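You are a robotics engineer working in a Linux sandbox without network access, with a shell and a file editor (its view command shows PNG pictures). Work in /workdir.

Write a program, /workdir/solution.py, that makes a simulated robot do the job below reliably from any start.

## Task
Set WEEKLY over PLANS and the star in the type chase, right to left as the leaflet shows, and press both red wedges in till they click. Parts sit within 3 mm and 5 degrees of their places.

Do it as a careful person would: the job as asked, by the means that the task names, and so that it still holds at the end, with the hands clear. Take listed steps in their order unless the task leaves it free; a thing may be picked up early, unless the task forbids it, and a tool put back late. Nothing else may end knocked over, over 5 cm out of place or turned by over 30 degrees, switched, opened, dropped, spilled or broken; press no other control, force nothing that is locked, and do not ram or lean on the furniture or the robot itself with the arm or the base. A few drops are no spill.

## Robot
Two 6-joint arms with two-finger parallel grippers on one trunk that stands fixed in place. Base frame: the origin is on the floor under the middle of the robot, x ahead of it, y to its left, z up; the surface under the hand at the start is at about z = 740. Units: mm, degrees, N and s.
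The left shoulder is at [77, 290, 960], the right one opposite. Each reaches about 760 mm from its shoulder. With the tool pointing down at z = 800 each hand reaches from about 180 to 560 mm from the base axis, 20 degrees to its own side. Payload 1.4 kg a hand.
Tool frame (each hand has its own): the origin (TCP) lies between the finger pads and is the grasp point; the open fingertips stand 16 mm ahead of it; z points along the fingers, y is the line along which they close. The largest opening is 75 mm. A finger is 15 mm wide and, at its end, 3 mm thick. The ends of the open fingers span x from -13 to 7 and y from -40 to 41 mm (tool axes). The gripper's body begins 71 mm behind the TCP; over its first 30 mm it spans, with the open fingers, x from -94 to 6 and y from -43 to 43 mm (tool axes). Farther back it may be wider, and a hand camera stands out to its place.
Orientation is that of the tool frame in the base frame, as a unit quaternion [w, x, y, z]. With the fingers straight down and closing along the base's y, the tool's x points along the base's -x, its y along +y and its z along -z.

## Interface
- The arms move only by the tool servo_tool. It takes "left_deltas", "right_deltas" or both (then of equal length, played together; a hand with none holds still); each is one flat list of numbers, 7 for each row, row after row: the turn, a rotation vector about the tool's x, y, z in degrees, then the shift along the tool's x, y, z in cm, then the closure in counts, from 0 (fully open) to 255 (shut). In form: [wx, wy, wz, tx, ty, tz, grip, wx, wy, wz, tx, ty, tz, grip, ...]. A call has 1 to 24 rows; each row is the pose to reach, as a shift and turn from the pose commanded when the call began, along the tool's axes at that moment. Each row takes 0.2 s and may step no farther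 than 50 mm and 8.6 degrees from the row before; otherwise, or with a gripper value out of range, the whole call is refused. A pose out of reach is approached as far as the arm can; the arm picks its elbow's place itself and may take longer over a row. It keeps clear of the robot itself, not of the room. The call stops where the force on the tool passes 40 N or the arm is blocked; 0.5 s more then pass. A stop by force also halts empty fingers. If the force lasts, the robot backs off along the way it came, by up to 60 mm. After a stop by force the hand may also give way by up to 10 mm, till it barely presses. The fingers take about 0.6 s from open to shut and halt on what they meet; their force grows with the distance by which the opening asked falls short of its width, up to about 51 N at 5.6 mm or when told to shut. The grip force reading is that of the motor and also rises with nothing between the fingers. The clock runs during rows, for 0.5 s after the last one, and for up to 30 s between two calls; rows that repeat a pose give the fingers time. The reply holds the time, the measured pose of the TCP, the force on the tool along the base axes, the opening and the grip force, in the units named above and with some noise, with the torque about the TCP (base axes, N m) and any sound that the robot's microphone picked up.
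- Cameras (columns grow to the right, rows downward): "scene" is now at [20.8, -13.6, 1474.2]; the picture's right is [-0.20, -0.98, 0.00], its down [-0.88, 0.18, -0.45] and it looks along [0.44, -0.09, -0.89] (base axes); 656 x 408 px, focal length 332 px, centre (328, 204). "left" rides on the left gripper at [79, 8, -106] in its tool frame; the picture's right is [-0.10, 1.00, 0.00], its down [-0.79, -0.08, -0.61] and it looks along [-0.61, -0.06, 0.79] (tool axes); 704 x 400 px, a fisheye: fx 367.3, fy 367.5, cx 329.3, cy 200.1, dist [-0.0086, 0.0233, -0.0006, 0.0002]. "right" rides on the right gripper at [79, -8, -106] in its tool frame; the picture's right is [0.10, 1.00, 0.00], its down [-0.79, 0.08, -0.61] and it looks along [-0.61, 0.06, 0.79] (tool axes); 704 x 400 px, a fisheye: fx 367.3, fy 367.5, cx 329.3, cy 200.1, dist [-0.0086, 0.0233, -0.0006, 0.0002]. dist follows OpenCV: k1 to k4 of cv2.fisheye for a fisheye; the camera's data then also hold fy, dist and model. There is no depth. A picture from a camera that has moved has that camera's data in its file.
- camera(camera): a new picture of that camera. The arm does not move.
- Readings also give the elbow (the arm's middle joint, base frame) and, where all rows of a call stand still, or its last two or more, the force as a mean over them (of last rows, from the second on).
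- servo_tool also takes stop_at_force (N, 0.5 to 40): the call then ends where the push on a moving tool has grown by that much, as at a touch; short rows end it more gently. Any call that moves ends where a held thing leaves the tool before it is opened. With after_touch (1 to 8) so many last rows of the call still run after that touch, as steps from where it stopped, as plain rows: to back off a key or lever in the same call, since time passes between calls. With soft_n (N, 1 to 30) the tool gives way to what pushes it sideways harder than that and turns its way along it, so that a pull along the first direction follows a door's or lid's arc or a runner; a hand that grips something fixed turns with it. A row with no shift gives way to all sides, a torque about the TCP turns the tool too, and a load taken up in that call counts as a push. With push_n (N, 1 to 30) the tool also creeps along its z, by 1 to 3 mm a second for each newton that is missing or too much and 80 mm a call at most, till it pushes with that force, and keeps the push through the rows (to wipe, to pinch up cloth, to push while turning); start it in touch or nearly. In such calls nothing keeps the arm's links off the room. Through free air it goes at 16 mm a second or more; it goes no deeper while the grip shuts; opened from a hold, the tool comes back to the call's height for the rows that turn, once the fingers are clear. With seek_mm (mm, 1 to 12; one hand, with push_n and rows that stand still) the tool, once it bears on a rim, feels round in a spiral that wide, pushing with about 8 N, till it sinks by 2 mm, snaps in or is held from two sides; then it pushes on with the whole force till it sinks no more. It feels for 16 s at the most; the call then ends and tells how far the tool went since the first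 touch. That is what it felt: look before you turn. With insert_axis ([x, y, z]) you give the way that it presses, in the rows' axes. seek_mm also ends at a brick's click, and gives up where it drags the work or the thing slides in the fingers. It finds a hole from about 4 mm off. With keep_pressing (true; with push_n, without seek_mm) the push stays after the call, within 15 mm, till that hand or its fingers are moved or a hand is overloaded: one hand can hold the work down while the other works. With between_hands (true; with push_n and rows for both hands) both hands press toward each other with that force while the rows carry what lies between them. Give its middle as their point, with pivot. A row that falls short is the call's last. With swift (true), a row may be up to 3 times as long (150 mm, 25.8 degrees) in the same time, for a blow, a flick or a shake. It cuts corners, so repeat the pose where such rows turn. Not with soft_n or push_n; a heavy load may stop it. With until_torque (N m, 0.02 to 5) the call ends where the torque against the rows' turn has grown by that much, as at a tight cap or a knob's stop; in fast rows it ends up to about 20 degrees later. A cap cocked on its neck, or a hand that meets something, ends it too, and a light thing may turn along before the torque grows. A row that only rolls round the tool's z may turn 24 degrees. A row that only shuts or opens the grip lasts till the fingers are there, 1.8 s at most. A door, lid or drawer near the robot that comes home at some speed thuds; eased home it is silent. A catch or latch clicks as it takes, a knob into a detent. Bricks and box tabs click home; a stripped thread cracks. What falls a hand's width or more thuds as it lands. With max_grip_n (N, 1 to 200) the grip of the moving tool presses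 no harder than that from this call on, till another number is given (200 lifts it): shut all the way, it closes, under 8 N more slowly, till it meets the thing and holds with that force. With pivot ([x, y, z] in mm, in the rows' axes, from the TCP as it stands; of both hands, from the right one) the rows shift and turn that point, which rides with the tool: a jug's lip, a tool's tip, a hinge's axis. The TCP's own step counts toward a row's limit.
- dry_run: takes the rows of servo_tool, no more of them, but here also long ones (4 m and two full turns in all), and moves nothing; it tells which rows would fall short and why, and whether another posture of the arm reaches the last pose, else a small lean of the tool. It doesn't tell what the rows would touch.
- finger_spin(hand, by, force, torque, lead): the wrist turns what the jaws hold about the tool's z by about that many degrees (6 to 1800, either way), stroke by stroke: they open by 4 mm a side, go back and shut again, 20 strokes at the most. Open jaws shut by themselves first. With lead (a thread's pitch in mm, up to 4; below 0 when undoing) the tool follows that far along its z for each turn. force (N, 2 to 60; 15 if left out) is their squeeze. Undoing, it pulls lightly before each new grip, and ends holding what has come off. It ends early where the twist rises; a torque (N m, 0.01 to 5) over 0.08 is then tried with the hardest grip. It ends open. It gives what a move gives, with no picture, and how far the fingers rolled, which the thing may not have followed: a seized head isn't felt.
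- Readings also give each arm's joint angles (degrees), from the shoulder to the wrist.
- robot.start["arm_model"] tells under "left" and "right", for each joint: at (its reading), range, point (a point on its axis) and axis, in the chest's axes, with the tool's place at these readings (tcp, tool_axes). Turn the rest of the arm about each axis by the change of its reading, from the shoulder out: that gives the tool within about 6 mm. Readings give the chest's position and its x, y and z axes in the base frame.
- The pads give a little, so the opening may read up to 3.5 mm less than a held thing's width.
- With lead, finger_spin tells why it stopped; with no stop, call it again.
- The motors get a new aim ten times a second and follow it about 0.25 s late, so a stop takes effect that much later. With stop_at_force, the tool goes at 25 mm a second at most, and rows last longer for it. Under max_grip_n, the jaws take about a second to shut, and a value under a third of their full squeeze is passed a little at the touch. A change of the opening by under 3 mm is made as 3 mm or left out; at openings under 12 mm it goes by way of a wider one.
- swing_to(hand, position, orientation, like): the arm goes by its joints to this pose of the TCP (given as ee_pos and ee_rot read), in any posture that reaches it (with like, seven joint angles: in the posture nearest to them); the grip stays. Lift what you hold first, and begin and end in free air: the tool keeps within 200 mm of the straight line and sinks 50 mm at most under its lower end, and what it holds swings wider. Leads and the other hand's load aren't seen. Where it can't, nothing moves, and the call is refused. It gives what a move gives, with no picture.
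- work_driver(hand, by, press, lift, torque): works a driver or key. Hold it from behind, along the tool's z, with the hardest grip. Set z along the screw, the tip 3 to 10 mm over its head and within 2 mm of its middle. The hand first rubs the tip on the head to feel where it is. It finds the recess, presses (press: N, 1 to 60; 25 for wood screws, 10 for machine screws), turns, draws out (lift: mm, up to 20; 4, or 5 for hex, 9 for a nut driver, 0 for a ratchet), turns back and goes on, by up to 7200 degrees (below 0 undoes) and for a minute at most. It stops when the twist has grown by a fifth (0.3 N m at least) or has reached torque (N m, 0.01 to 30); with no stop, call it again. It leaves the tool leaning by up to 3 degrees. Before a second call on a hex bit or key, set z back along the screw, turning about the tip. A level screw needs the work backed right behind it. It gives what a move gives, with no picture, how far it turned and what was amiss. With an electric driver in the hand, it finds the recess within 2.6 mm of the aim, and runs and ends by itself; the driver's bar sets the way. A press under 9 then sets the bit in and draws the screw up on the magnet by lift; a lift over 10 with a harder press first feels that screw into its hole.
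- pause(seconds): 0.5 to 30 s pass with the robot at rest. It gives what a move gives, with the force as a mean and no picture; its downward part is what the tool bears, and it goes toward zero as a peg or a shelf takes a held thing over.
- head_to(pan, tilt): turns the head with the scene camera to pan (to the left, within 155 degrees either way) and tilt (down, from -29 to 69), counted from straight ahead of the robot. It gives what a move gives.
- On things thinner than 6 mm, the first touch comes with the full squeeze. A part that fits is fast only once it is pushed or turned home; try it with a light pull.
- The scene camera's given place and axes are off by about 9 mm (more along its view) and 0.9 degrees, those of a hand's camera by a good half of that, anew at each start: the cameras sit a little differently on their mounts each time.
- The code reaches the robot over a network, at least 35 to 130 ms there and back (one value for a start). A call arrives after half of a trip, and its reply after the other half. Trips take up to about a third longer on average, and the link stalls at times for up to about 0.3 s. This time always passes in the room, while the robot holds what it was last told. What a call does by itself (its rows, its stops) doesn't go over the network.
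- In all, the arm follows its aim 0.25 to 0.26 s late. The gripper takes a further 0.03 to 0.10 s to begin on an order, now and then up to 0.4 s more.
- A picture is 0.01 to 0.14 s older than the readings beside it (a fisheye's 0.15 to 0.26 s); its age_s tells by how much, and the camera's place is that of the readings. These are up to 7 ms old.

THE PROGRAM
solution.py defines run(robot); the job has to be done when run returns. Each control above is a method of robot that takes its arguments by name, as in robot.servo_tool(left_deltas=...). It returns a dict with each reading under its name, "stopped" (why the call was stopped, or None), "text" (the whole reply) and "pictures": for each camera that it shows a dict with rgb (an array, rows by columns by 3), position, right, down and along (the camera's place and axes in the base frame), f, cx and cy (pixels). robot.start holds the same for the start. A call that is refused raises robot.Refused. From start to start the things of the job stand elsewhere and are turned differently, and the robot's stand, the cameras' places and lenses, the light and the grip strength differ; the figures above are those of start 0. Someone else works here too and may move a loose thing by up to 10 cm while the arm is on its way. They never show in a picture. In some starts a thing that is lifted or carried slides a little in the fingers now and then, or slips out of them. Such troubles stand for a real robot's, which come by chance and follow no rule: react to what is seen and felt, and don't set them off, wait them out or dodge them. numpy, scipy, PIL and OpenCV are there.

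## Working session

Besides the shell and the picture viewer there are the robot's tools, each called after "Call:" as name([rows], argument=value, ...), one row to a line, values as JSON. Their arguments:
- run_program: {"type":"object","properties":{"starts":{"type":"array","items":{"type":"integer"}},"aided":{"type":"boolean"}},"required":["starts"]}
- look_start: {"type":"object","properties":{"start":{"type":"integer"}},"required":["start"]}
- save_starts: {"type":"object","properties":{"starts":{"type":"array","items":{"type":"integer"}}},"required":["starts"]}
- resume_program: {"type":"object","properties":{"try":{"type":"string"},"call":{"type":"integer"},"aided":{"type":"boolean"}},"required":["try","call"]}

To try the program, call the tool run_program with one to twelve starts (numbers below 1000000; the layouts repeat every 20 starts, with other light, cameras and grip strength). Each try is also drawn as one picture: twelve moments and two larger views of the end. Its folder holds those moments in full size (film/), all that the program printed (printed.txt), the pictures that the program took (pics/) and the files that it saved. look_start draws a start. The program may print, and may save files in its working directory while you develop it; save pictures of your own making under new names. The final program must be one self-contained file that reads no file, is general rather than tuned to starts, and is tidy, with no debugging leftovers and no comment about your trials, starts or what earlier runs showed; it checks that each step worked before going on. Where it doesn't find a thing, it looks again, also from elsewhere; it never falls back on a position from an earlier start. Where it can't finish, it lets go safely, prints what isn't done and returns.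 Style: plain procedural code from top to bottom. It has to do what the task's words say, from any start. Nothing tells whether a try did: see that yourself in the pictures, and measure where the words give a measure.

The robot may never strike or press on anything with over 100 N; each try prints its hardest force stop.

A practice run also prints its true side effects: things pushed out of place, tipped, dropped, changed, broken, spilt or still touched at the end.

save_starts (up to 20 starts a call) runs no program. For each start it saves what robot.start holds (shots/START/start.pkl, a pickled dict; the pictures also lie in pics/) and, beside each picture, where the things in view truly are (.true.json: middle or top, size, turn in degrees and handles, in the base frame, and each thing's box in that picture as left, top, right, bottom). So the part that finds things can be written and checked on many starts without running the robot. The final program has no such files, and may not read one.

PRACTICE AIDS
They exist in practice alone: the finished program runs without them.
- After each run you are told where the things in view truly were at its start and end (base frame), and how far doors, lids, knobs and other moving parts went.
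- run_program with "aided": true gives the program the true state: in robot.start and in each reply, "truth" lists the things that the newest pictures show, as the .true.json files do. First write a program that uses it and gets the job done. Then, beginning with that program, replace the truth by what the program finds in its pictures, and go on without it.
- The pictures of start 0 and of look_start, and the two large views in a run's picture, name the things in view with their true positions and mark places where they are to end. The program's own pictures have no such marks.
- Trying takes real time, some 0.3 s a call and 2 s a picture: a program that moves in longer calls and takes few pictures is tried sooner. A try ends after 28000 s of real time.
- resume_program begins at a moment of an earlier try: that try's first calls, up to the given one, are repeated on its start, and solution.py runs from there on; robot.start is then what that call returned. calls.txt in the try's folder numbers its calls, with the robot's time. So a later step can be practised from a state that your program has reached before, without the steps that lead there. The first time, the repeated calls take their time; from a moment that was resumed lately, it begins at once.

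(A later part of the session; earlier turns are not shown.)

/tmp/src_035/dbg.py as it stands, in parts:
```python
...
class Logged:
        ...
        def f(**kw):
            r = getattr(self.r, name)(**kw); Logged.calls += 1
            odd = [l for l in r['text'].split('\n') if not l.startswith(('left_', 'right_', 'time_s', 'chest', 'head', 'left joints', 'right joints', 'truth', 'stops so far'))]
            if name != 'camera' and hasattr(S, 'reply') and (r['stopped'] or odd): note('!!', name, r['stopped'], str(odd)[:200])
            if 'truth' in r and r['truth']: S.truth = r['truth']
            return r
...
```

Call:
run_program(starts=[320,322,340,342,321,324,325,326,327,328,330,331])

```text
start 320: the program ran to its end; ended at 886 s after 454 calls; force stops 0; side effects: none; picture: runs/035_start320/film.png
truly, at the start (base frame, mm): type chase middle [412.0, -48.0, 750.0], turned -42.0 degrees; letter w type block middle [539.0, 335.0, 758.0], turned 117.0 degrees; letter e type block middle [409.0, -375.0, 758.0], turned -176.0 degrees; letter e type block middle [440.0, 332.0, 758.0], turned -119.0 degrees; letter k type block middle [366.0, -456.0, 758.0], turned 9.0 degrees; letter l type block middle [385.0, -334.0, 758.0], turned 100.0 degrees; letter y type block middle [333.0, 221.0, 758.0], turned -103.0 degrees; letter p type block middle [500.0, 161.0, 758.0], turned -67.0 degrees; letter l type block middle [486.0, -333.0, 758.0], turned -128.0 degrees; letter a type block middle [289.0, -317.0, 752.0], turned 96.0 degrees; letter n type block middle [388.0, 234.0, 758.0], turned -15.0 degrees; letter s type block middle [338.0, -234.0, 758.0], turned -124.0 degrees; star type block middle [547.0, 133.0, 758.0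], turned 164.0 degrees; locking wedge middle [398.0, 344.0, 756.0], turned 134.0 degrees; locking wedge middle [347.0, 177.0, 756.0], turned 90.0 degrees; letter t type block middle [363.0, 305.0, 758.0], turned -93.0 degrees
truly, at the end (base frame, mm): type chase middle [411.0, -49.0, 750.0], turned -43.0 degrees; letter w type block middle [473.0, -71.0, 762.0], turned -43.0 degrees; letter e type block middle [455.0, -54.0, 762.0], turned -43.0 degrees; letter e type block middle [441.0, -41.0, 762.0], turned -43.0 degrees; letter k type block middle [426.0, -27.0, 762.0], turned -43.0 degrees; letter l type block middle [427.0, -99.0, 762.0], turned -43.0 degrees; letter y type block middle [396.0, 1.0, 762.0], turned -43.0 degrees; letter p type block middle [441.0, -112.0, 762.0], turned -43.0 degrees; letter l type block middle [410.0, -13.0, 762.0], turned -43.0 degrees; letter a type block middle [412.0, -84.0, 762.0], turned -43.0 degrees; letter n type block middle [394.0, -69.0, 762.0], turned -43.0 degrees; letter s type block middle [379.0, -55.0, 762.0], turned -43.0 degrees; star type block middle [362.0, -39.0, 762.0], turned -43.0 degrees; locking wedge middle [380.0, 15.0, 761.0], turned 138.0 degrees; locking wedge middle [345.0, -23.0, 761.0], turned 137.0 degrees; letter r type block middle [367.0, -417.0, 758.0], turned -86.0 degrees
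Both lines are set and locked.

start 322: the program ran to its end; ended at 908 s after 446 calls; force stops 0; side effects: none; picture: runs/035_start322/film.png
truly, at the start (base frame, mm): type chase middle [349.0, -45.0, 750.0], turned -110.0 degrees; letter w type block middle [372.0, 280.0, 758.0], turned -113.0 degrees; letter e type block middle [378.0, -411.0, 758.0], turned -77.0 degrees; letter e type block middle [313.0, 124.0, 758.0], turned -15.0 degrees; letter k type block middle [333.0, -325.0, 758.0], turned -23.0 degrees; letter l type block middle [449.0, -402.0, 758.0], turned 37.0 degrees; letter y type block middle [461.0, 210.0, 758.0], turned 7.0 degrees; letter p type block middle [454.0, 251.0, 758.0], turned 159.0 degrees; letter l type block middle [319.0, -416.0, 758.0], turned 113.0 degrees; letter a type block middle [439.0, -300.0, 758.0], turned -73.0 degrees; letter n type block middle [317.0, 291.0, 758.0], turned 77.0 degrees; letter s type block middle [234.0, -450.0, 758.0], turned 110.0 degrees; star type block middle [432.0, 332.0, 758.0], turned -54.0 degrees; locking wedge middle [279.0, 162.0, 756.0], turned -6.0 degrees; locking wedge middle [234.0, 133.0, 756.0], turned 31.0 degrees; first type tray middle [338.0, 220.0, 745.0], turned -86.0 degrees
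truly, at the end (base frame, mm): type chase middle [347.0, -44.0, 750.0], turned -109.0 degrees; letter w type block middle [352.0, -110.0, 762.0], turned -109.0 degrees; letter e type block middle [366.0, -69.0, 762.0], turned -109.0 degrees; letter e type block middle [360.0, -87.0, 762.0], turned -109.0 degrees; letter k type block middle [373.0, -49.0, 762.0], turned -109.0 degrees; letter l type block middle [307.0, -78.0, 762.0], turned -109.0 degrees; letter y type block middle [387.0, -11.0, 762.0], turned -109.0 degrees; letter p type block middle [301.0, -97.0, 762.0], turned -109.0 degrees; letter l type block middle [380.0, -29.0, 762.0], turned -109.0 degrees; letter a type block middle [314.0, -59.0, 762.0], turned -109.0 degrees; letter n type block middle [322.0, -37.0, 762.0], turned -109.0 degrees; letter s type block middle [329.0, -17.0, 762.0], turned -109.0 degrees; star type block middle [336.0, 5.0, 762.0], turned -110.0 degrees; locking wedge middle [344.0, 26.0, 761.0], turned -110.0 degrees; locking wedge middle [393.0, 9.0, 761.0], turned 71.0 degrees; letter r type block middle [272.0, -428.0, 758.0], turned -80.0 degrees
Both lines are set and locked.

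start 340: the program ran to its end; ended at 896 s after 453 calls; force stops 0; side effects: none; picture: runs/035_start340/film.png
truly, at the start (base frame, mm): type chase middle [412.0, -48.0, 750.0], turned -42.0 degrees; letter w type block middle [539.0, 335.0, 758.0], turned 117.0 degrees; letter e type block middle [409.0, -375.0, 758.0], turned -176.0 degrees; letter e type block middle [440.0, 332.0, 758.0], turned -119.0 degrees; letter k type block middle [366.0, -456.0, 758.0], turned 9.0 degrees; letter l type block middle [385.0, -334.0, 758.0], turned 100.0 degrees; letter y type block middle [333.0, 221.0, 758.0], turned -103.0 degrees; letter p type block middle [500.0, 161.0, 758.0], turned -67.0 degrees; letter l type block middle [486.0, -333.0, 758.0], turned -128.0 degrees; letter a type block middle [289.0, -317.0, 752.0], turned 96.0 degrees; letter n type block middle [388.0, 234.0, 758.0], turned -15.0 degrees; letter s type block middle [338.0, -234.0, 758.0], turned -124.0 degrees; star type block middle [547.0, 133.0, 758.0], turned 164.0 degrees; locking wedge middle [398.0, 344.0, 756.0], turned 134.0 degrees; locking wedge middle [347.0, 177.0, 756.0], turned 90.0 degrees; first type tray middle [442.0, 234.0, 745.0], turned -89.0 degrees
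truly, at the end (base frame, mm): type chase middle [411.0, -49.0, 750.0], turned -43.0 degrees; letter w type block middle [473.0, -71.0, 762.0], turned -43.0 degrees; letter e type block middle [455.0, -54.0, 762.0], turned -43.0 degrees; letter e type block middle [441.0, -41.0, 762.0], turned -43.0 degrees; letter k type block middle [426.0, -27.0, 762.0], turned -43.0 degrees; letter l type block middle [427.0, -99.0, 762.0], turned -43.0 degrees; letter y type block middle [396.0, 1.0, 762.0], turned -43.0 degrees; letter p type block middle [441.0, -112.0, 762.0], turned -43.0 degrees; letter l type block middle [410.0, -13.0, 762.0], turned -43.0 degrees; letter a type block middle [412.0, -84.0, 762.0], turned -43.0 degrees; letter n type block middle [394.0, -69.0, 762.0], turned -43.0 degrees; letter s type block middle [379.0, -54.0, 762.0], turned -43.0 degrees; star type block middle [362.0, -39.0, 762.0], turned -43.0 degrees; locking wedge middle [381.0, 15.0, 761.0], turned 138.0 degrees; locking wedge middle [345.0, -23.0, 761.0], turned 137.0 degrees; letter r type block middle [367.0, -417.0, 758.0], turned -86.0 degrees
Both lines are set and locked.

start 342: the program ran to its end; ended at 888 s after 450 calls; force stops 0; side effects: none; picture: runs/035_start342/film.png
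truly, at the start (base frame, mm): type chase middle [349.0, -45.0, 750.0], turned -110.0 degrees; letter w type block middle [373.0, 280.0, 758.0], turned -113.0 degrees; letter e type block middle [378.0, -411.0, 758.0], turned -77.0 degrees; letter e type block middle [313.0, 124.0, 758.0], turned -15.0 degrees; letter k type block middle [332.0, -325.0, 758.0], turned -23.0 degrees; letter l type block middle [449.0, -403.0, 758.0], turned 37.0 degrees; letter y type block middle [461.0, 210.0, 758.0], turned 7.0 degrees; letter p type block middle [455.0, 251.0, 758.0], turned 159.0 degrees; letter l type block middle [319.0, -416.0, 758.0], turned 113.0 degrees; letter a type block middle [439.0, -300.0, 758.0], turned -73.0 degrees; letter n type block middle [317.0, 290.0, 758.0], turned 77.0 degrees; letter s type block middle [234.0, -450.0, 758.0], turned 110.0 degrees; star type block middle [432.0, 332.0, 758.0], turned -54.0 degrees; locking wedge middle [279.0, 162.0, 756.0], turned -6.0 degrees; locking wedge middle [234.0, 133.0, 756.0], turned 31.0 degrees; letter r type block middle [272.0, -428.0, 758.0], turned -80.0 degrees
truly, at the end (base frame, mm): type chase middle [348.0, -45.0, 750.0], turned -110.0 degrees; letter w type block middle [352.0, -111.0, 762.0], turned -110.0 degrees; letter e type block middle [367.0, -70.0, 762.0], turned -110.0 degrees; letter e type block middle [360.0, -88.0, 762.0], turned -110.0 degrees; letter k type block middle [374.0, -50.0, 762.0], turned -110.0 degrees; letter l type block middle [308.0, -79.0, 762.0], turned -110.0 degrees; letter y type block middle [389.0, -12.0, 762.0], turned -110.0 degrees; letter p type block middle [302.0, -97.0, 762.0], turned -110.0 degrees; letter l type block middle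 [382.0, -31.0, 762.0], turned -110.0 degrees; letter a type block middle [316.0, -59.0, 762.0], turned -110.0 degrees; letter n type block middle [324.0, -37.0, 762.0], turned -110.0 degrees; letter s type block middle [331.0, -17.0, 762.0], turned -110.0 degrees; star type block middle [338.0, 4.0, 762.0], turned -110.0 degrees; locking wedge middle [396.0, 8.0, 761.0], turned -110.0 degrees; locking wedge middle [347.0, 26.0, 761.0], turned 70.0 degrees; letter r type block middle [272.0, -428.0, 758.0], turned -80.0 degrees
Both lines are set and locked.

start 321: the program ran to its end; ended at 1019 s after 534 calls; force stops 0; side effects: none; picture: runs/035_start321/film.png
truly, at the start (base frame, mm): type chase middle [388.0, -29.0, 750.0], turned -55.0 degrees; letter w type block middle [331.0, 335.0, 758.0], turned -27.0 degrees; letter e type block middle [445.0, -384.0, 758.0], turned 150.0 degrees; letter e type block middle [434.0, 385.0, 758.0], turned 119.0 degrees; letter k type block middle [310.0, -370.0, 758.0], turned -78.0 degrees; letter l type block middle [237.0, -214.0, 758.0], turned 97.0 degrees; letter y type block middle [333.0, 174.0, 758.0], turned 97.0 degrees; letter p type block middle [399.0, 340.0, 758.0], turned 21.0 degrees; letter l type block middle [309.0, -317.0, 758.0], turned 8.0 degrees; letter a type block middle [354.0, -344.0, 758.0], turned 121.0 degrees; letter n type block middle [357.0, 244.0, 758.0], turned -25.0 degrees; letter s type block middle [393.0, -275.0, 758.0], turned 40.0 degrees; star type block middle [353.0, 383.0, 758.0], turned -36.0 degrees; locking wedge middle [266.0, 233.0, 756.0], turned 163.0 degrees; locking wedge middle [221.0, 206.0, 756.0], turned 141.0 degrees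; letter r type block middle [267.0, -367.0, 758.0], turned -86.0 degrees
truly, at the end (base frame, mm): type chase middle [388.0, -30.0, 750.0], turned -55.0 degrees; letter w type block middle [444.0, -65.0, 762.0], turned -55.0 degrees; letter e type block middle [430.0, -45.0, 762.0], turned -55.0 degrees; letter e type block middle [418.0, -29.0, 762.0], turned -55.0 degrees; letter k type block middle [407.0, -11.0, 762.0], turned -55.0 degrees; letter l type block middle [393.0, -82.0, 762.0], turned -55.0 degrees; letter y type block middle [384.0, 22.0, 762.0], turned -55.0 degrees; letter p type block middle [403.0, -98.0, 762.0], turned -55.0 degrees; letter l type block middle [395.0, 5.0, 762.0], turned -55.0 degrees; letter a type block middle [380.0, -65.0, 762.0], turned -55.0 degrees; letter n type block middle [367.0, -45.0, 762.0], turned -55.0 degrees; letter s type block middle [355.0, -28.0, 762.0], turned -55.0 degrees; star type block middle [342.0, -10.0, 762.0], turned -55.0 degrees; locking wedge middle [372.0, 39.0, 761.0], turned 125.0 degrees; locking wedge middle [329.0, 9.0, 761.0], turned 126.0 degrees; letter t type block middle [271.0, 356.0, 758.0], turned -97.0 degrees
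Both lines are set and locked.

start 324: the program ran to its end; ended at 909 s after 443 calls; force stops 0; side effects: none; picture: runs/035_start324/film.png
truly, at the start (base frame, mm): type chase middle [304.0, 50.0, 750.0], turned -28.0 degrees; letter w type block middle [468.0, 392.0, 758.0], turned -149.0 degrees; letter e type block middle [435.0, -375.0, 758.0], turned 82.0 degrees; letter e type block middle [252.0, 317.0, 758.0], turned -131.0 degrees; letter k type block middle [252.0, -278.0, 758.0], turned -6.0 degrees; letter l type block middle [395.0, -180.0, 758.0], turned 81.0 degrees; letter y type block middle [370.0, 234.0, 758.0], turned -124.0 degrees; letter p type block middle [457.0, 336.0, 758.0], turned -28.0 degrees; letter l type block middle [356.0, -349.0, 758.0], turned 162.0 degrees; letter a type block middle [453.0, -332.0, 758.0], turned 95.0 degrees; letter n type block middle [398.0, 276.0, 758.0], turned -165.0 degrees; letter s type block middle [318.0, -301.0, 758.0], turned 128.0 degrees; star type block middle [344.0, 351.0, 758.0], turned 176.0 degrees; locking wedge middle [300.0, 261.0, 756.0], turned -123.0 degrees; locking wedge middle [251.0, 220.0, 756.0], turned -177.0 degrees; first type tray middle [343.0, 307.0, 745.0], turned -97.0 degrees
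truly, at the end (base frame, mm): type chase middle [304.0, 50.0, 750.0], turned -28.0 degrees; letter w type block middle [370.0, 45.0, 762.0], turned -28.0 degrees; letter e type block middle [348.0, 56.0, 762.0], turned -28.0 degrees; letter e type block middle [331.0, 65.0, 762.0], turned -28.0 degrees; letter k type block middle [312.0, 75.0, 762.0], turned -28.0 degrees; letter l type block middle [294.0, 85.0, 762.0], turned -28.0 degrees; letter y type block middle [277.0, 94.0, 762.0], turned -28.0 degrees; letter p type block middle [349.0, -3.0, 762.0], turned -28.0 degrees; letter l type block middle [332.0, 6.0, 762.0], turned -28.0 degrees; letter a type block middle [314.0, 16.0, 762.0], turned -28.0 degrees; letter n type block middle [293.0, 26.0, 762.0], turned 152.0 degrees; letter s type block middle [274.0, 36.0, 762.0], turned -28.0 degrees; star type block middle [255.0, 47.0, 762.0], turned -28.0 degrees; locking wedge middle [234.0, 57.0, 761.0], turned 152.0 degrees; locking wedge middle [258.0, 103.0, 761.0], turned 153.0 degrees; letter t type block middle [275.0, 388.0, 758.0], turned -101.0 degrees
Both lines are set and locked.

start 325: the program ran to its end; ended at 1024 s after 516 calls; force stops 0; side effects: none; picture: runs/035_start325/film.png
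truly, at the start (base frame, mm): type chase middle [402.0, -39.0, 750.0], turned 173.0 degrees; letter w type block middle [300.0, 256.0, 758.0], turned 31.0 degrees; letter e type block middle [497.0, -321.0, 758.0], turned -126.0 degrees; letter e type block middle [474.0, 315.0, 758.0], turned -115.0 degrees; letter k type block middle [351.0, -452.0, 758.0], turned -1.0 degrees; letter l type block middle [424.0, -472.0, 758.0], turned 141.0 degrees; letter y type block middle [402.0, 171.0, 758.0], turned -115.0 degrees; letter p type block middle [378.0, 242.0, 758.0], turned -116.0 degrees; letter l type block middle [299.0, -257.0, 758.0], turned -71.0 degrees; letter a type block middle [450.0, -412.0, 758.0], turned 5.0 degrees; letter n type block middle [470.0, 147.0, 758.0], turned 16.0 degrees; letter s type block middle [260.0, -422.0, 758.0], turned 148.0 degrees; star type block middle [460.0, 101.0, 758.0], turned -144.0 degrees; locking wedge middle [320.0, 185.0, 756.0], turned 75.0 degrees; locking wedge middle [306.0, 123.0, 756.0], turned 129.0 degrees; letter r type block middle [303.0, -439.0, 758.0], turned -84.0 degrees
truly, at the end (base frame, mm): type chase middle [402.0, -38.0, 750.0], turned 173.0 degrees; letter w type block middle [339.0, -57.0, 762.0], turned 173.0 degrees; letter e type block middle [363.0, -60.0, 762.0], turned 173.0 degrees; letter e type block middle [383.0, -63.0, 762.0], turned 173.0 degrees; letter k type block middle [404.0, -65.0, 762.0], turned 173.0 degrees; letter l type block middle [360.0, -7.0, 762.0], turned 173.0 degrees; letter y type block middle [444.0, -70.0, 762.0], turned 173.0 degrees; letter p type block middle [341.0, -5.0, 762.0], turned 173.0 degrees; letter l type block middle [424.0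, -67.0, 762.0], turned 173.0 degrees; letter a type block middle [381.0, -9.0, 762.0], turned 173.0 degrees; letter n type block middle [405.0, -12.0, 762.0], turned -7.0 degrees; letter s type block middle [425.0, -15.0, 762.0], turned 173.0 degrees; star type block middle [448.0, -17.0, 762.0], turned 173.0 degrees; locking wedge middle [471.0, -21.0, 761.0], turned 173.0 degrees; locking wedge middle [464.0, -72.0, 761.0], turned -7.0 degrees; letter r type block middle [303.0, -439.0, 758.0], turned -84.0 degrees
Both lines are set and locked.

start 326: the program ran to its end; ended at 955 s after 513 calls; force stops 0; side effects: none; picture: runs/035_start326/film.png
truly, at the start (base frame, mm): type chase middle [461.0, 31.0, 750.0], turned -171.0 degrees; letter w type block middle [346.0, 285.0, 758.0], turned 24.0 degrees; letter e type block middle [411.0, -320.0, 758.0], turned 8.0 degrees; letter e type block middle [472.0, 355.0, 758.0], turned -111.0 degrees; letter k type block middle [473.0, -379.0, 758.0], turned -125.0 degrees; letter l type block middle [404.0, -204.0, 758.0], turned 4.0 degrees; letter y type block middle [550.0, 208.0, 758.0], turned -40.0 degrees; letter p type block middle [524.0, 259.0, 758.0], turned 174.0 degrees; letter l type block middle [539.0, -217.0, 758.0], turned 24.0 degrees; letter a type block middle [408.0, -270.0, 758.0], turned 16.0 degrees; letter n type block middle [419.0, 342.0, 758.0], turned -170.0 degrees; letter s type block middle [499.0, -217.0, 758.0], turned -169.0 degrees; star type block middle [510.0, 216.0, 758.0], turned -98.0 degrees; locking wedge middle [396.0, 288.0, 756.0], turned -122.0 degrees; locking wedge middle [419.0, 193.0, 756.0], turned -58.0 degrees; letter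 r type block middle [369.0, -369.0, 758.0], turned -82.0 degrees
truly, at the end (base frame, mm): type chase middle [460.0, 33.0, 750.0], turned -170.0 degrees; letter w type block middle [405.0, -3.0, 762.0], turned -170.0 degrees; letter e type block middle [448.0, 4.0, 762.0], turned -170.0 degrees; letter e type block middle [429.0, 1.0, 762.0], turned -170.0 degrees; letter k type block middle [469.0, 8.0, 762.0], turned -170.0 degrees; letter l type block middle [411.0, 50.0, 762.0], turned -170.0 degrees; letter y type block middle [509.0, 15.0, 762.0], turned -170.0 degrees; letter p type block middle [392.0, 47.0, 762.0], turned -170.0 degrees; letter l type block middle [489.0, 12.0, 762.0], turned -170.0 degrees; letter a type block middle [432.0, 54.0, 762.0], turned -170.0 degrees; letter n type block middle [455.0, 58.0, 762.0], turned -170.0 degrees; letter s type block middle [475.0, 62.0, 762.0], turned -170.0 degrees; star type block middle [497.0, 66.0, 762.0], turned -170.0 degrees; locking wedge middle [529.0, 18.0, 761.0], turned -171.0 degrees; locking wedge middle [520.0, 69.0, 761.0], turned 9.0 degrees; letter r type block middle [369.0, -369.0, 758.0], turned -82.0 degrees
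Both lines are set and locked.

start 327: the program ran to its end; ended at 1309 s after 654 calls; force stops 0; side effects: none; picture: runs/035_start327/film.png
truly, at the start (base frame, mm): type chase middle [375.0, -50.0, 750.0], turned 170.0 degrees; letter w type block middle [440.0, 277.0, 758.0], turned 87.0 degrees; letter e type block middle [497.0, -468.0, 758.0], turned -29.0 degrees; letter e type block middle [413.0, 321.0, 758.0], turned 40.0 degrees; letter k type block middle [348.0, -369.0, 758.0], turned 5.0 degrees; letter l type block middle [500.0, -280.0, 758.0], turned -68.0 degrees; letter y type block middle [426.0, 163.0, 758.0], turned -13.0 degrees; letter p type block middle [424.0, 55.0, 752.0], turned 88.0 degrees; letter l type block middle [557.0, -380.0, 758.0], turned -50.0 degrees; letter a type block middle [468.0, -387.0, 758.0], turned -2.0 degrees; letter n type block middle [555.0, 282.0, 758.0], turned 96.0 degrees; letter s type block middle [562.0, -196.0, 749.0], turned 85.0 degrees; star type block middle [503.0, 258.0, 758.0], turned -33.0 degrees; locking wedge middle [392.0, 218.0, 756.0], turned -76.0 degrees; locking wedge middle [386.0, 128.0, 756.0], turned 40.0 degrees; letter r type block middle [363.0, -437.0, 758.0], turned -84.0 degrees
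truly, at the end (base frame, mm): type chase middle [375.0, -50.0, 750.0], turned 170.0 degrees; letter w type block middle [311.0, -65.0, 762.0], turned 170.0 degrees; letter e type block middle [335.0, -69.0, 762.0], turned 170.0 degrees; letter e type block middle [354.0, -72.0, 762.0], turned 170.0 degrees; letter k type block middle [375.0, -76.0, 762.0], turned 170.0 degrees; letter l type block middle [395.0, -80.0, 762.0], turned 170.0 degrees; letter y type block middle [414.0, -83.0, 762.0], turned 170.0 degrees; letter p type block middle [316.0, -13.0, 762.0], turned 170.0 degrees; letter l type block middle [335.0, -16.0, 762.0], turned 170.0 degrees; letter a type block middle [355.0, -20.0, 762.0], turned 170.0 degrees; letter n type block middle [379.0, -24.0, 762.0], turned -10.0 degrees; letter s type block middle [399.0, -27.0, 762.0], turned 170.0 degrees; star type block middle [421.0, -31.0, 762.0], turned 170.0 degrees; locking wedge middle [444.0, -36.0, 761.0], turned -9.0 degrees; locking wedge middle [435.0, -87.0, 761.0], turned -10.0 degrees; letter r type block middle [363.0, -437.0, 758.0], turned -84.0 degrees
Both lines are set and locked.

start 328: the program ran to its end; ended at 1030 s after 545 calls; force stops 0; side effects: none; picture: runs/035_start328/film.png
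truly, at the start (base frame, mm): type chase middle [472.0, -39.0, 750.0], turned 147.0 degrees; letter w type block middle [430.0, 204.0, 758.0], turned -156.0 degrees; letter e type block middle [490.0, -420.0, 758.0], turned -95.0 degrees; letter e type block middle [491.0, 164.0, 758.0], turned -67.0 degrees; letter k type block middle [547.0, -314.0, 758.0], turned 165.0 degrees; letter l type block middle [435.0, -190.0, 758.0], turned -98.0 degrees; letter y type block middle [345.0, 161.0, 758.0], turned -91.0 degrees; letter p type block middle [500.0, 315.0, 758.0], turned 36.0 degrees; letter l type block middle [389.0, -212.0, 758.0], turned -65.0 degrees; letter a type block middle [459.0, -362.0, 758.0], turned -128.0 degrees; letter n type block middle [505.0, 240.0, 758.0], turned -114.0 degrees; letter s type block middle [589.0, -304.0, 758.0], turned -13.0 degrees; star type block middle [578.0, 147.0, 758.0], turned -142.0 degrees; locking wedge middle [424.0, 292.0, 756.0], turned -2.0 degrees; locking wedge middle [417.0, 127.0, 756.0], turned -117.0 degrees; letter m type block middle [491.0, -242.0, 758.0], turned -99.0 degrees
truly, at the end (base frame, mm): type chase middle [471.0, -39.0, 750.0], turned 147.0 degrees; letter w type block middle [406.0, -28.0, 762.0], turned 147.0 degrees; letter e type block middle [427.0, -41.0, 762.0], turned 147.0 degrees; letter e type block middle [443.0, -52.0, 762.0], turned 147.0 degrees; letter k type block middle [461.0, -63.0, 762.0], turned 147.0 degrees; letter l type block middle [478.0, -74.0, 762.0], turned 147.0 degrees; letter y type block middle [495.0, -85.0, 762.0], turned 147.0 degrees; letter p type block middle [431.0, 18.0, 762.0], turned 147.0 degrees; letter l type block middle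 [447.0, 8.0, 762.0], turned 147.0 degrees; letter a type block middle [465.0, -4.0, 762.0], turned 147.0 degrees; letter n type block middle [485.0, -16.0, 762.0], turned 147.0 degrees; letter s type block middle [502.0, -28.0, 762.0], turned 147.0 degrees; star type block middle [521.0, -40.0, 762.0], turned 147.0 degrees; locking wedge middle [512.0, -96.0, 761.0], turned -32.0 degrees; locking wedge middle [541.0, -53.0, 761.0], turned -33.0 degrees; letter r type block middle [393.0, -374.0, 758.0], turned -94.0 degrees
Both lines are set and locked.

start 330: the program ran to its end; ended at 997 s after 488 calls; force stops 0; side effects: none; picture: runs/035_start330/film.png
truly, at the start (base frame, mm): type chase middle [380.0, -7.0, 750.0], turned 39.0 degrees; letter w type block middle [325.0, 207.0, 758.0], turned -130.0 degrees; letter e type block middle [448.0, -384.0, 758.0], turned 92.0 degrees; letter e type block middle [425.0, 170.0, 758.0], turned -74.0 degrees; letter k type block middle [312.0, -314.0, 758.0], turned 63.0 degrees; letter l type block middle [396.0, -378.0, 758.0], turned -20.0 degrees; letter y type block middle [204.0, 317.0, 758.0], turned 157.0 degrees; letter p type block middle [409.0, 216.0, 758.0], turned 57.0 degrees; letter l type block middle [292.0, -425.0, 758.0], turned 29.0 degrees; letter a type block middle [402.0, -432.0, 758.0], turned -35.0 degrees; letter n type block middle [418.0, 261.0, 758.0], turned -84.0 degrees; letter s type block middle [295.0, -222.0, 758.0], turned -9.0 degrees; star type block middle [338.0, 344.0, 758.0], turned -21.0 degrees; locking wedge middle [296.0, 359.0, 755.0], turned -52.0 degrees; locking wedge middle [221.0, 197.0, 756.0], turned 14.0 degrees; first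 type tray middle [321.0, 262.0, 745.0], turned -94.0 degrees
truly, at the end (base frame, mm): type chase middle [378.0, -5.0, 750.0], turned 40.0 degrees; letter w type block middle [409.0, 53.0, 762.0], turned 40.0 degrees; letter e type block middle [375.0, 25.0, 762.0], turned 40.0 degrees; letter e type block middle [390.0, 38.0, 762.0], turned 40.0 degrees; letter k type block middle [359.0, 12.0, 762.0], turned 40.0 degrees; letter l type block middle [430.0, 4.0, 762.0], turned 40.0 degrees; letter y type block middle [327.0, -14.0, 762.0], turned 40.0 degrees; letter p type block middle [445.0, 16.0, 762.0], turned 40.0 degrees; letter l type block middle [343.0, -1.0, 762.0], turned 40.0 degrees; letter a type block middle [414.0, -10.0, 762.0], turned 40.0 degrees; letter n type block middle [395.0, -24.0, 762.0], turned -140.0 degrees; letter s type block middle [379.0, -38.0, 762.0], turned 40.0 degrees; star type block middle [362.0, -53.0, 762.0], turned 40.0 degrees; locking wedge middle [311.0, -27.0, 761.0], turned 40.0 degrees; locking wedge middle [344.0, -67.0, 761.0], turned 40.0 degrees; letter r type block middle [246.0, -400.0, 758.0], turned -95.0 degrees
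Both lines are set and locked.

start 331: the program ran to its end; ended at 862 s after 428 calls; force stops 0; side effects: none; picture: runs/035_start331/film.png
truly, at the start (base frame, mm): type chase middle [382.0, 36.0, 750.0], turned -108.0 degrees; letter w type block middle [399.0, 359.0, 758.0], turned -151.0 degrees; letter e type block middle [455.0, -352.0, 758.0], turned -50.0 degrees; letter e type block middle [260.0, 405.0, 758.0], turned 170.0 degrees; letter k type block middle [515.0, -369.0, 758.0], turned 175.0 degrees; letter l type block middle [476.0, -257.0, 758.0], turned -58.0 degrees; letter y type block middle [250.0, 312.0, 758.0], turned 72.0 degrees; letter p type block middle [485.0, 425.0, 758.0], turned -10.0 degrees; letter l type block middle [411.0, -277.0, 758.0], turned -131.0 degrees; letter a type block middle [277.0, -264.0, 758.0], turned 18.0 degrees; letter n type block middle [485.0, 277.0, 758.0], turned -83.0 degrees; letter s type block middle [505.0, -192.0, 758.0], turned -101.0 degrees; star type block middle [361.0, 245.0, 758.0], turned 130.0 degrees; locking wedge middle [304.0, 317.0, 756.0], turned -128.0 degrees; locking wedge middle [315.0, 251.0, 756.0], turned 14.0 degrees; letter r type block middle [326.0, -351.0, 758.0], turned -80.0 degrees
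truly, at the end (base frame, mm): type chase middle [381.0, 36.0, 750.0], turned -108.0 degrees; letter w type block middle [387.0, -30.0, 762.0], turned -108.0 degrees; letter e type block middle [401.0, 12.0, 762.0], turned -108.0 degrees; letter e type block middle [395.0, -7.0, 762.0], turned -108.0 degrees; letter k type block middle [407.0, 32.0, 762.0], turned -108.0 degrees; letter l type block middle [342.0, 1.0, 762.0], turned -108.0 degrees; letter y type block middle [420.0, 71.0, 762.0], turned -108.0 degrees; letter p type block middle [337.0, -18.0, 762.0], turned -108.0 degrees; letter l type block middle [414.0, 51.0, 762.0], turned -108.0 degrees; letter a type block middle [349.0, 21.0, 762.0], turned -108.0 degrees; letter n type block middle [356.0, 43.0, 762.0], turned 72.0 degrees; letter s type block middle [363.0, 63.0, 762.0], turned -108.0 degrees; star type block middle [370.0, 85.0, 762.0], turned -108.0 degrees; locking wedge middle [426.0, 90.0, 761.0], turned -107.0 degrees; locking wedge middle [377.0, 106.0, 761.0], turned -108.0 degrees; letter t type block middle [298.0, 415.0, 758.0], turned -97.0 degrees
Both lines are set and locked.
```

```bash
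cd /workdir; cat > dev/an.py <<'EOF'
import sys, re, numpy as np, collections
num = lambda s: [float(x) for x in re.findall(r'-?\d+\.?\d*', s)]
M = collections.defaultdict(list)
for d in sys.argv[1:]:
    L = open(d + '/notes.txt').read().split('\n'); out = []; last = ''; snaps = []
    for i, l in enumerate(L):
        w = l.split()
        if len(w) < 4: continue
        k, rest = w[3], ' '.join(w[4:])
        if k == '=====': last = w[4]; out += ['REMOVE' + w[5]] * (w[5] not in ('left', 'right'))
        elif k in ('blocked', 'GAVE', 'wiggled', 'dropped', 'crowded', 'bad', 'no', 'not'): out.append('%s(%s %s)' % (k, last, w[1]))
        elif k == '!!':
            t = re.sub(r"servo_tool|None|heard: |[\[\]']", '', rest).strip()[:60]
            if t == 'snap': snaps.append(L[i + 1].split()[3] + L[i + 1].split()[4][:2])
            else: out.append('!!%s(%s %s)' % (t, last, w[1]))
        elif k == 'chase':
            v = num(rest)
            if v[0] < .46 or v[1] < 45: out.append('chase?%.2f/%d(%s %s)' % (v[0], v[1], last, w[1]))
            else: M['chase move'].append((max(map(abs, v[5:7])), d[-3:] + w[1]))
        elif k == 'RESULT':
            v = num(rest[len(w[4]):]); M['seated share'].append((-v[0], d[-3:] + w[1] + w[4]))
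            if v[0] < .28 or v[7] > 1.5 * v[0]: out.append('seen?%s %.2f/%.2f(%s)' % (w[4], v[0], v[7], w[1]))
        elif k == 'down':
            v = num(rest); M['down miss'].append((max(map(abs, v[3:6])), d[-3:] + w[1]))
        elif k == 'inhand':
            v = num(rest); M['slide in hand'].append((max(map(abs, v[11:14])), d[-3:] + w[1])); M['inhand share'].append((-v[7], d[-3:] + w[1]))
        elif k == 'sight':
            v = num(rest); M['sight shift'].append((max(map(abs, v[4:7])), d[-3:] + w[1]))
        elif k == 'way': M['way'].append((-num(rest)[0] + num(rest)[1], d[-3:] + w[1]))
        elif k == 'cal': M['sightings'].append((-int(w[5]), d[-3:]))
    print(d[-3:], ' '.join(out), snaps)
for k, v in M.items(): print(k, len(v), [(round(abs(a), 2), b) for a, b in sorted(v)[::-1][:5]])
EOF
python3 dev/an.py runs/035_*
```

```text
320  ['press12', 'press17']
321 not(E #97) chase?0.36/112(K #155) !!stopped in row 5 (right hand): the arm was blocked (hand on (wedge #403) seen?Y 0.17/0.31(#411) seen?Y 0.23/0.26(#413) blocked(Y #447) blocked(Y #457) ['press17', 'press17']
322 not(P #214) seen?P 0.25/0.67(#414) ['press17', 'press17']
324 chase?0.40/118(K #186) seen?wedge 0.00/0.00(#439) ['press22', 'press17']
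325 not(W #89) ['press17', 'press22']
326  ['press17', 'press17']
327  ['press17', 'press17']
328 !!stopped in row 5 (left hand): the arm was blocked; the comma(wedge #457) !!stopped in row 5 (left hand): the arm was blocked; the comma(wedge #514) !!stopped in row 5 (left hand): the arm was blocked; the comma(wedge #535) []
330  ['press12', 'press17']
331  ['press17', 'press17']
340 not(W #74) ['press12', 'press17']
342 not(L #256) chase?0.63/43(N #330) ['press17', 'press17']
way 24 [(0.12, '330#46'), (1.09, '327#6'), (1.17, '331#47'), (1.17, '325#6'), (1.21, '326#6')]
sightings 24 [(7, '340'), (8, '342'), (8, '342'), (8, '340'), (8, '331')]
chase move 384 [(5.4, '322#352'), (4.7, '342#356'), (4.5, '322#330'), (4.3, '331#338'), (3.7, '330#486')]
sight shift 213 [(6.6, '330#319'), (5.5, '331#176'), (5.5, '321#250'), (4.6, '327#296'), (4.5, '321#307')]
down miss 213 [(7.9, '328#483'), (3.3, '328#222'), (2.8, '342#160'), (2.7, '340#298'), (2.4, '320#229')]
slide in hand 177 [(5.7, '328#227'), (5.0, '328#238'), (4.1, '340#303'), (3.7, '327#436'), (3.6, '340#279')]
inhand share 177 [(0.11, '328#227'), (0.15, '331#314'), (0.16, '342#334'), (0.16, '328#238'), (0.16, '322#375')]
seated share 477 [(0.0, '324#439wedge'), (0.17, '321#411Y'), (0.23, '321#413Y'), (0.25, '322#414P'), (0.36, '331#302A')]
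```

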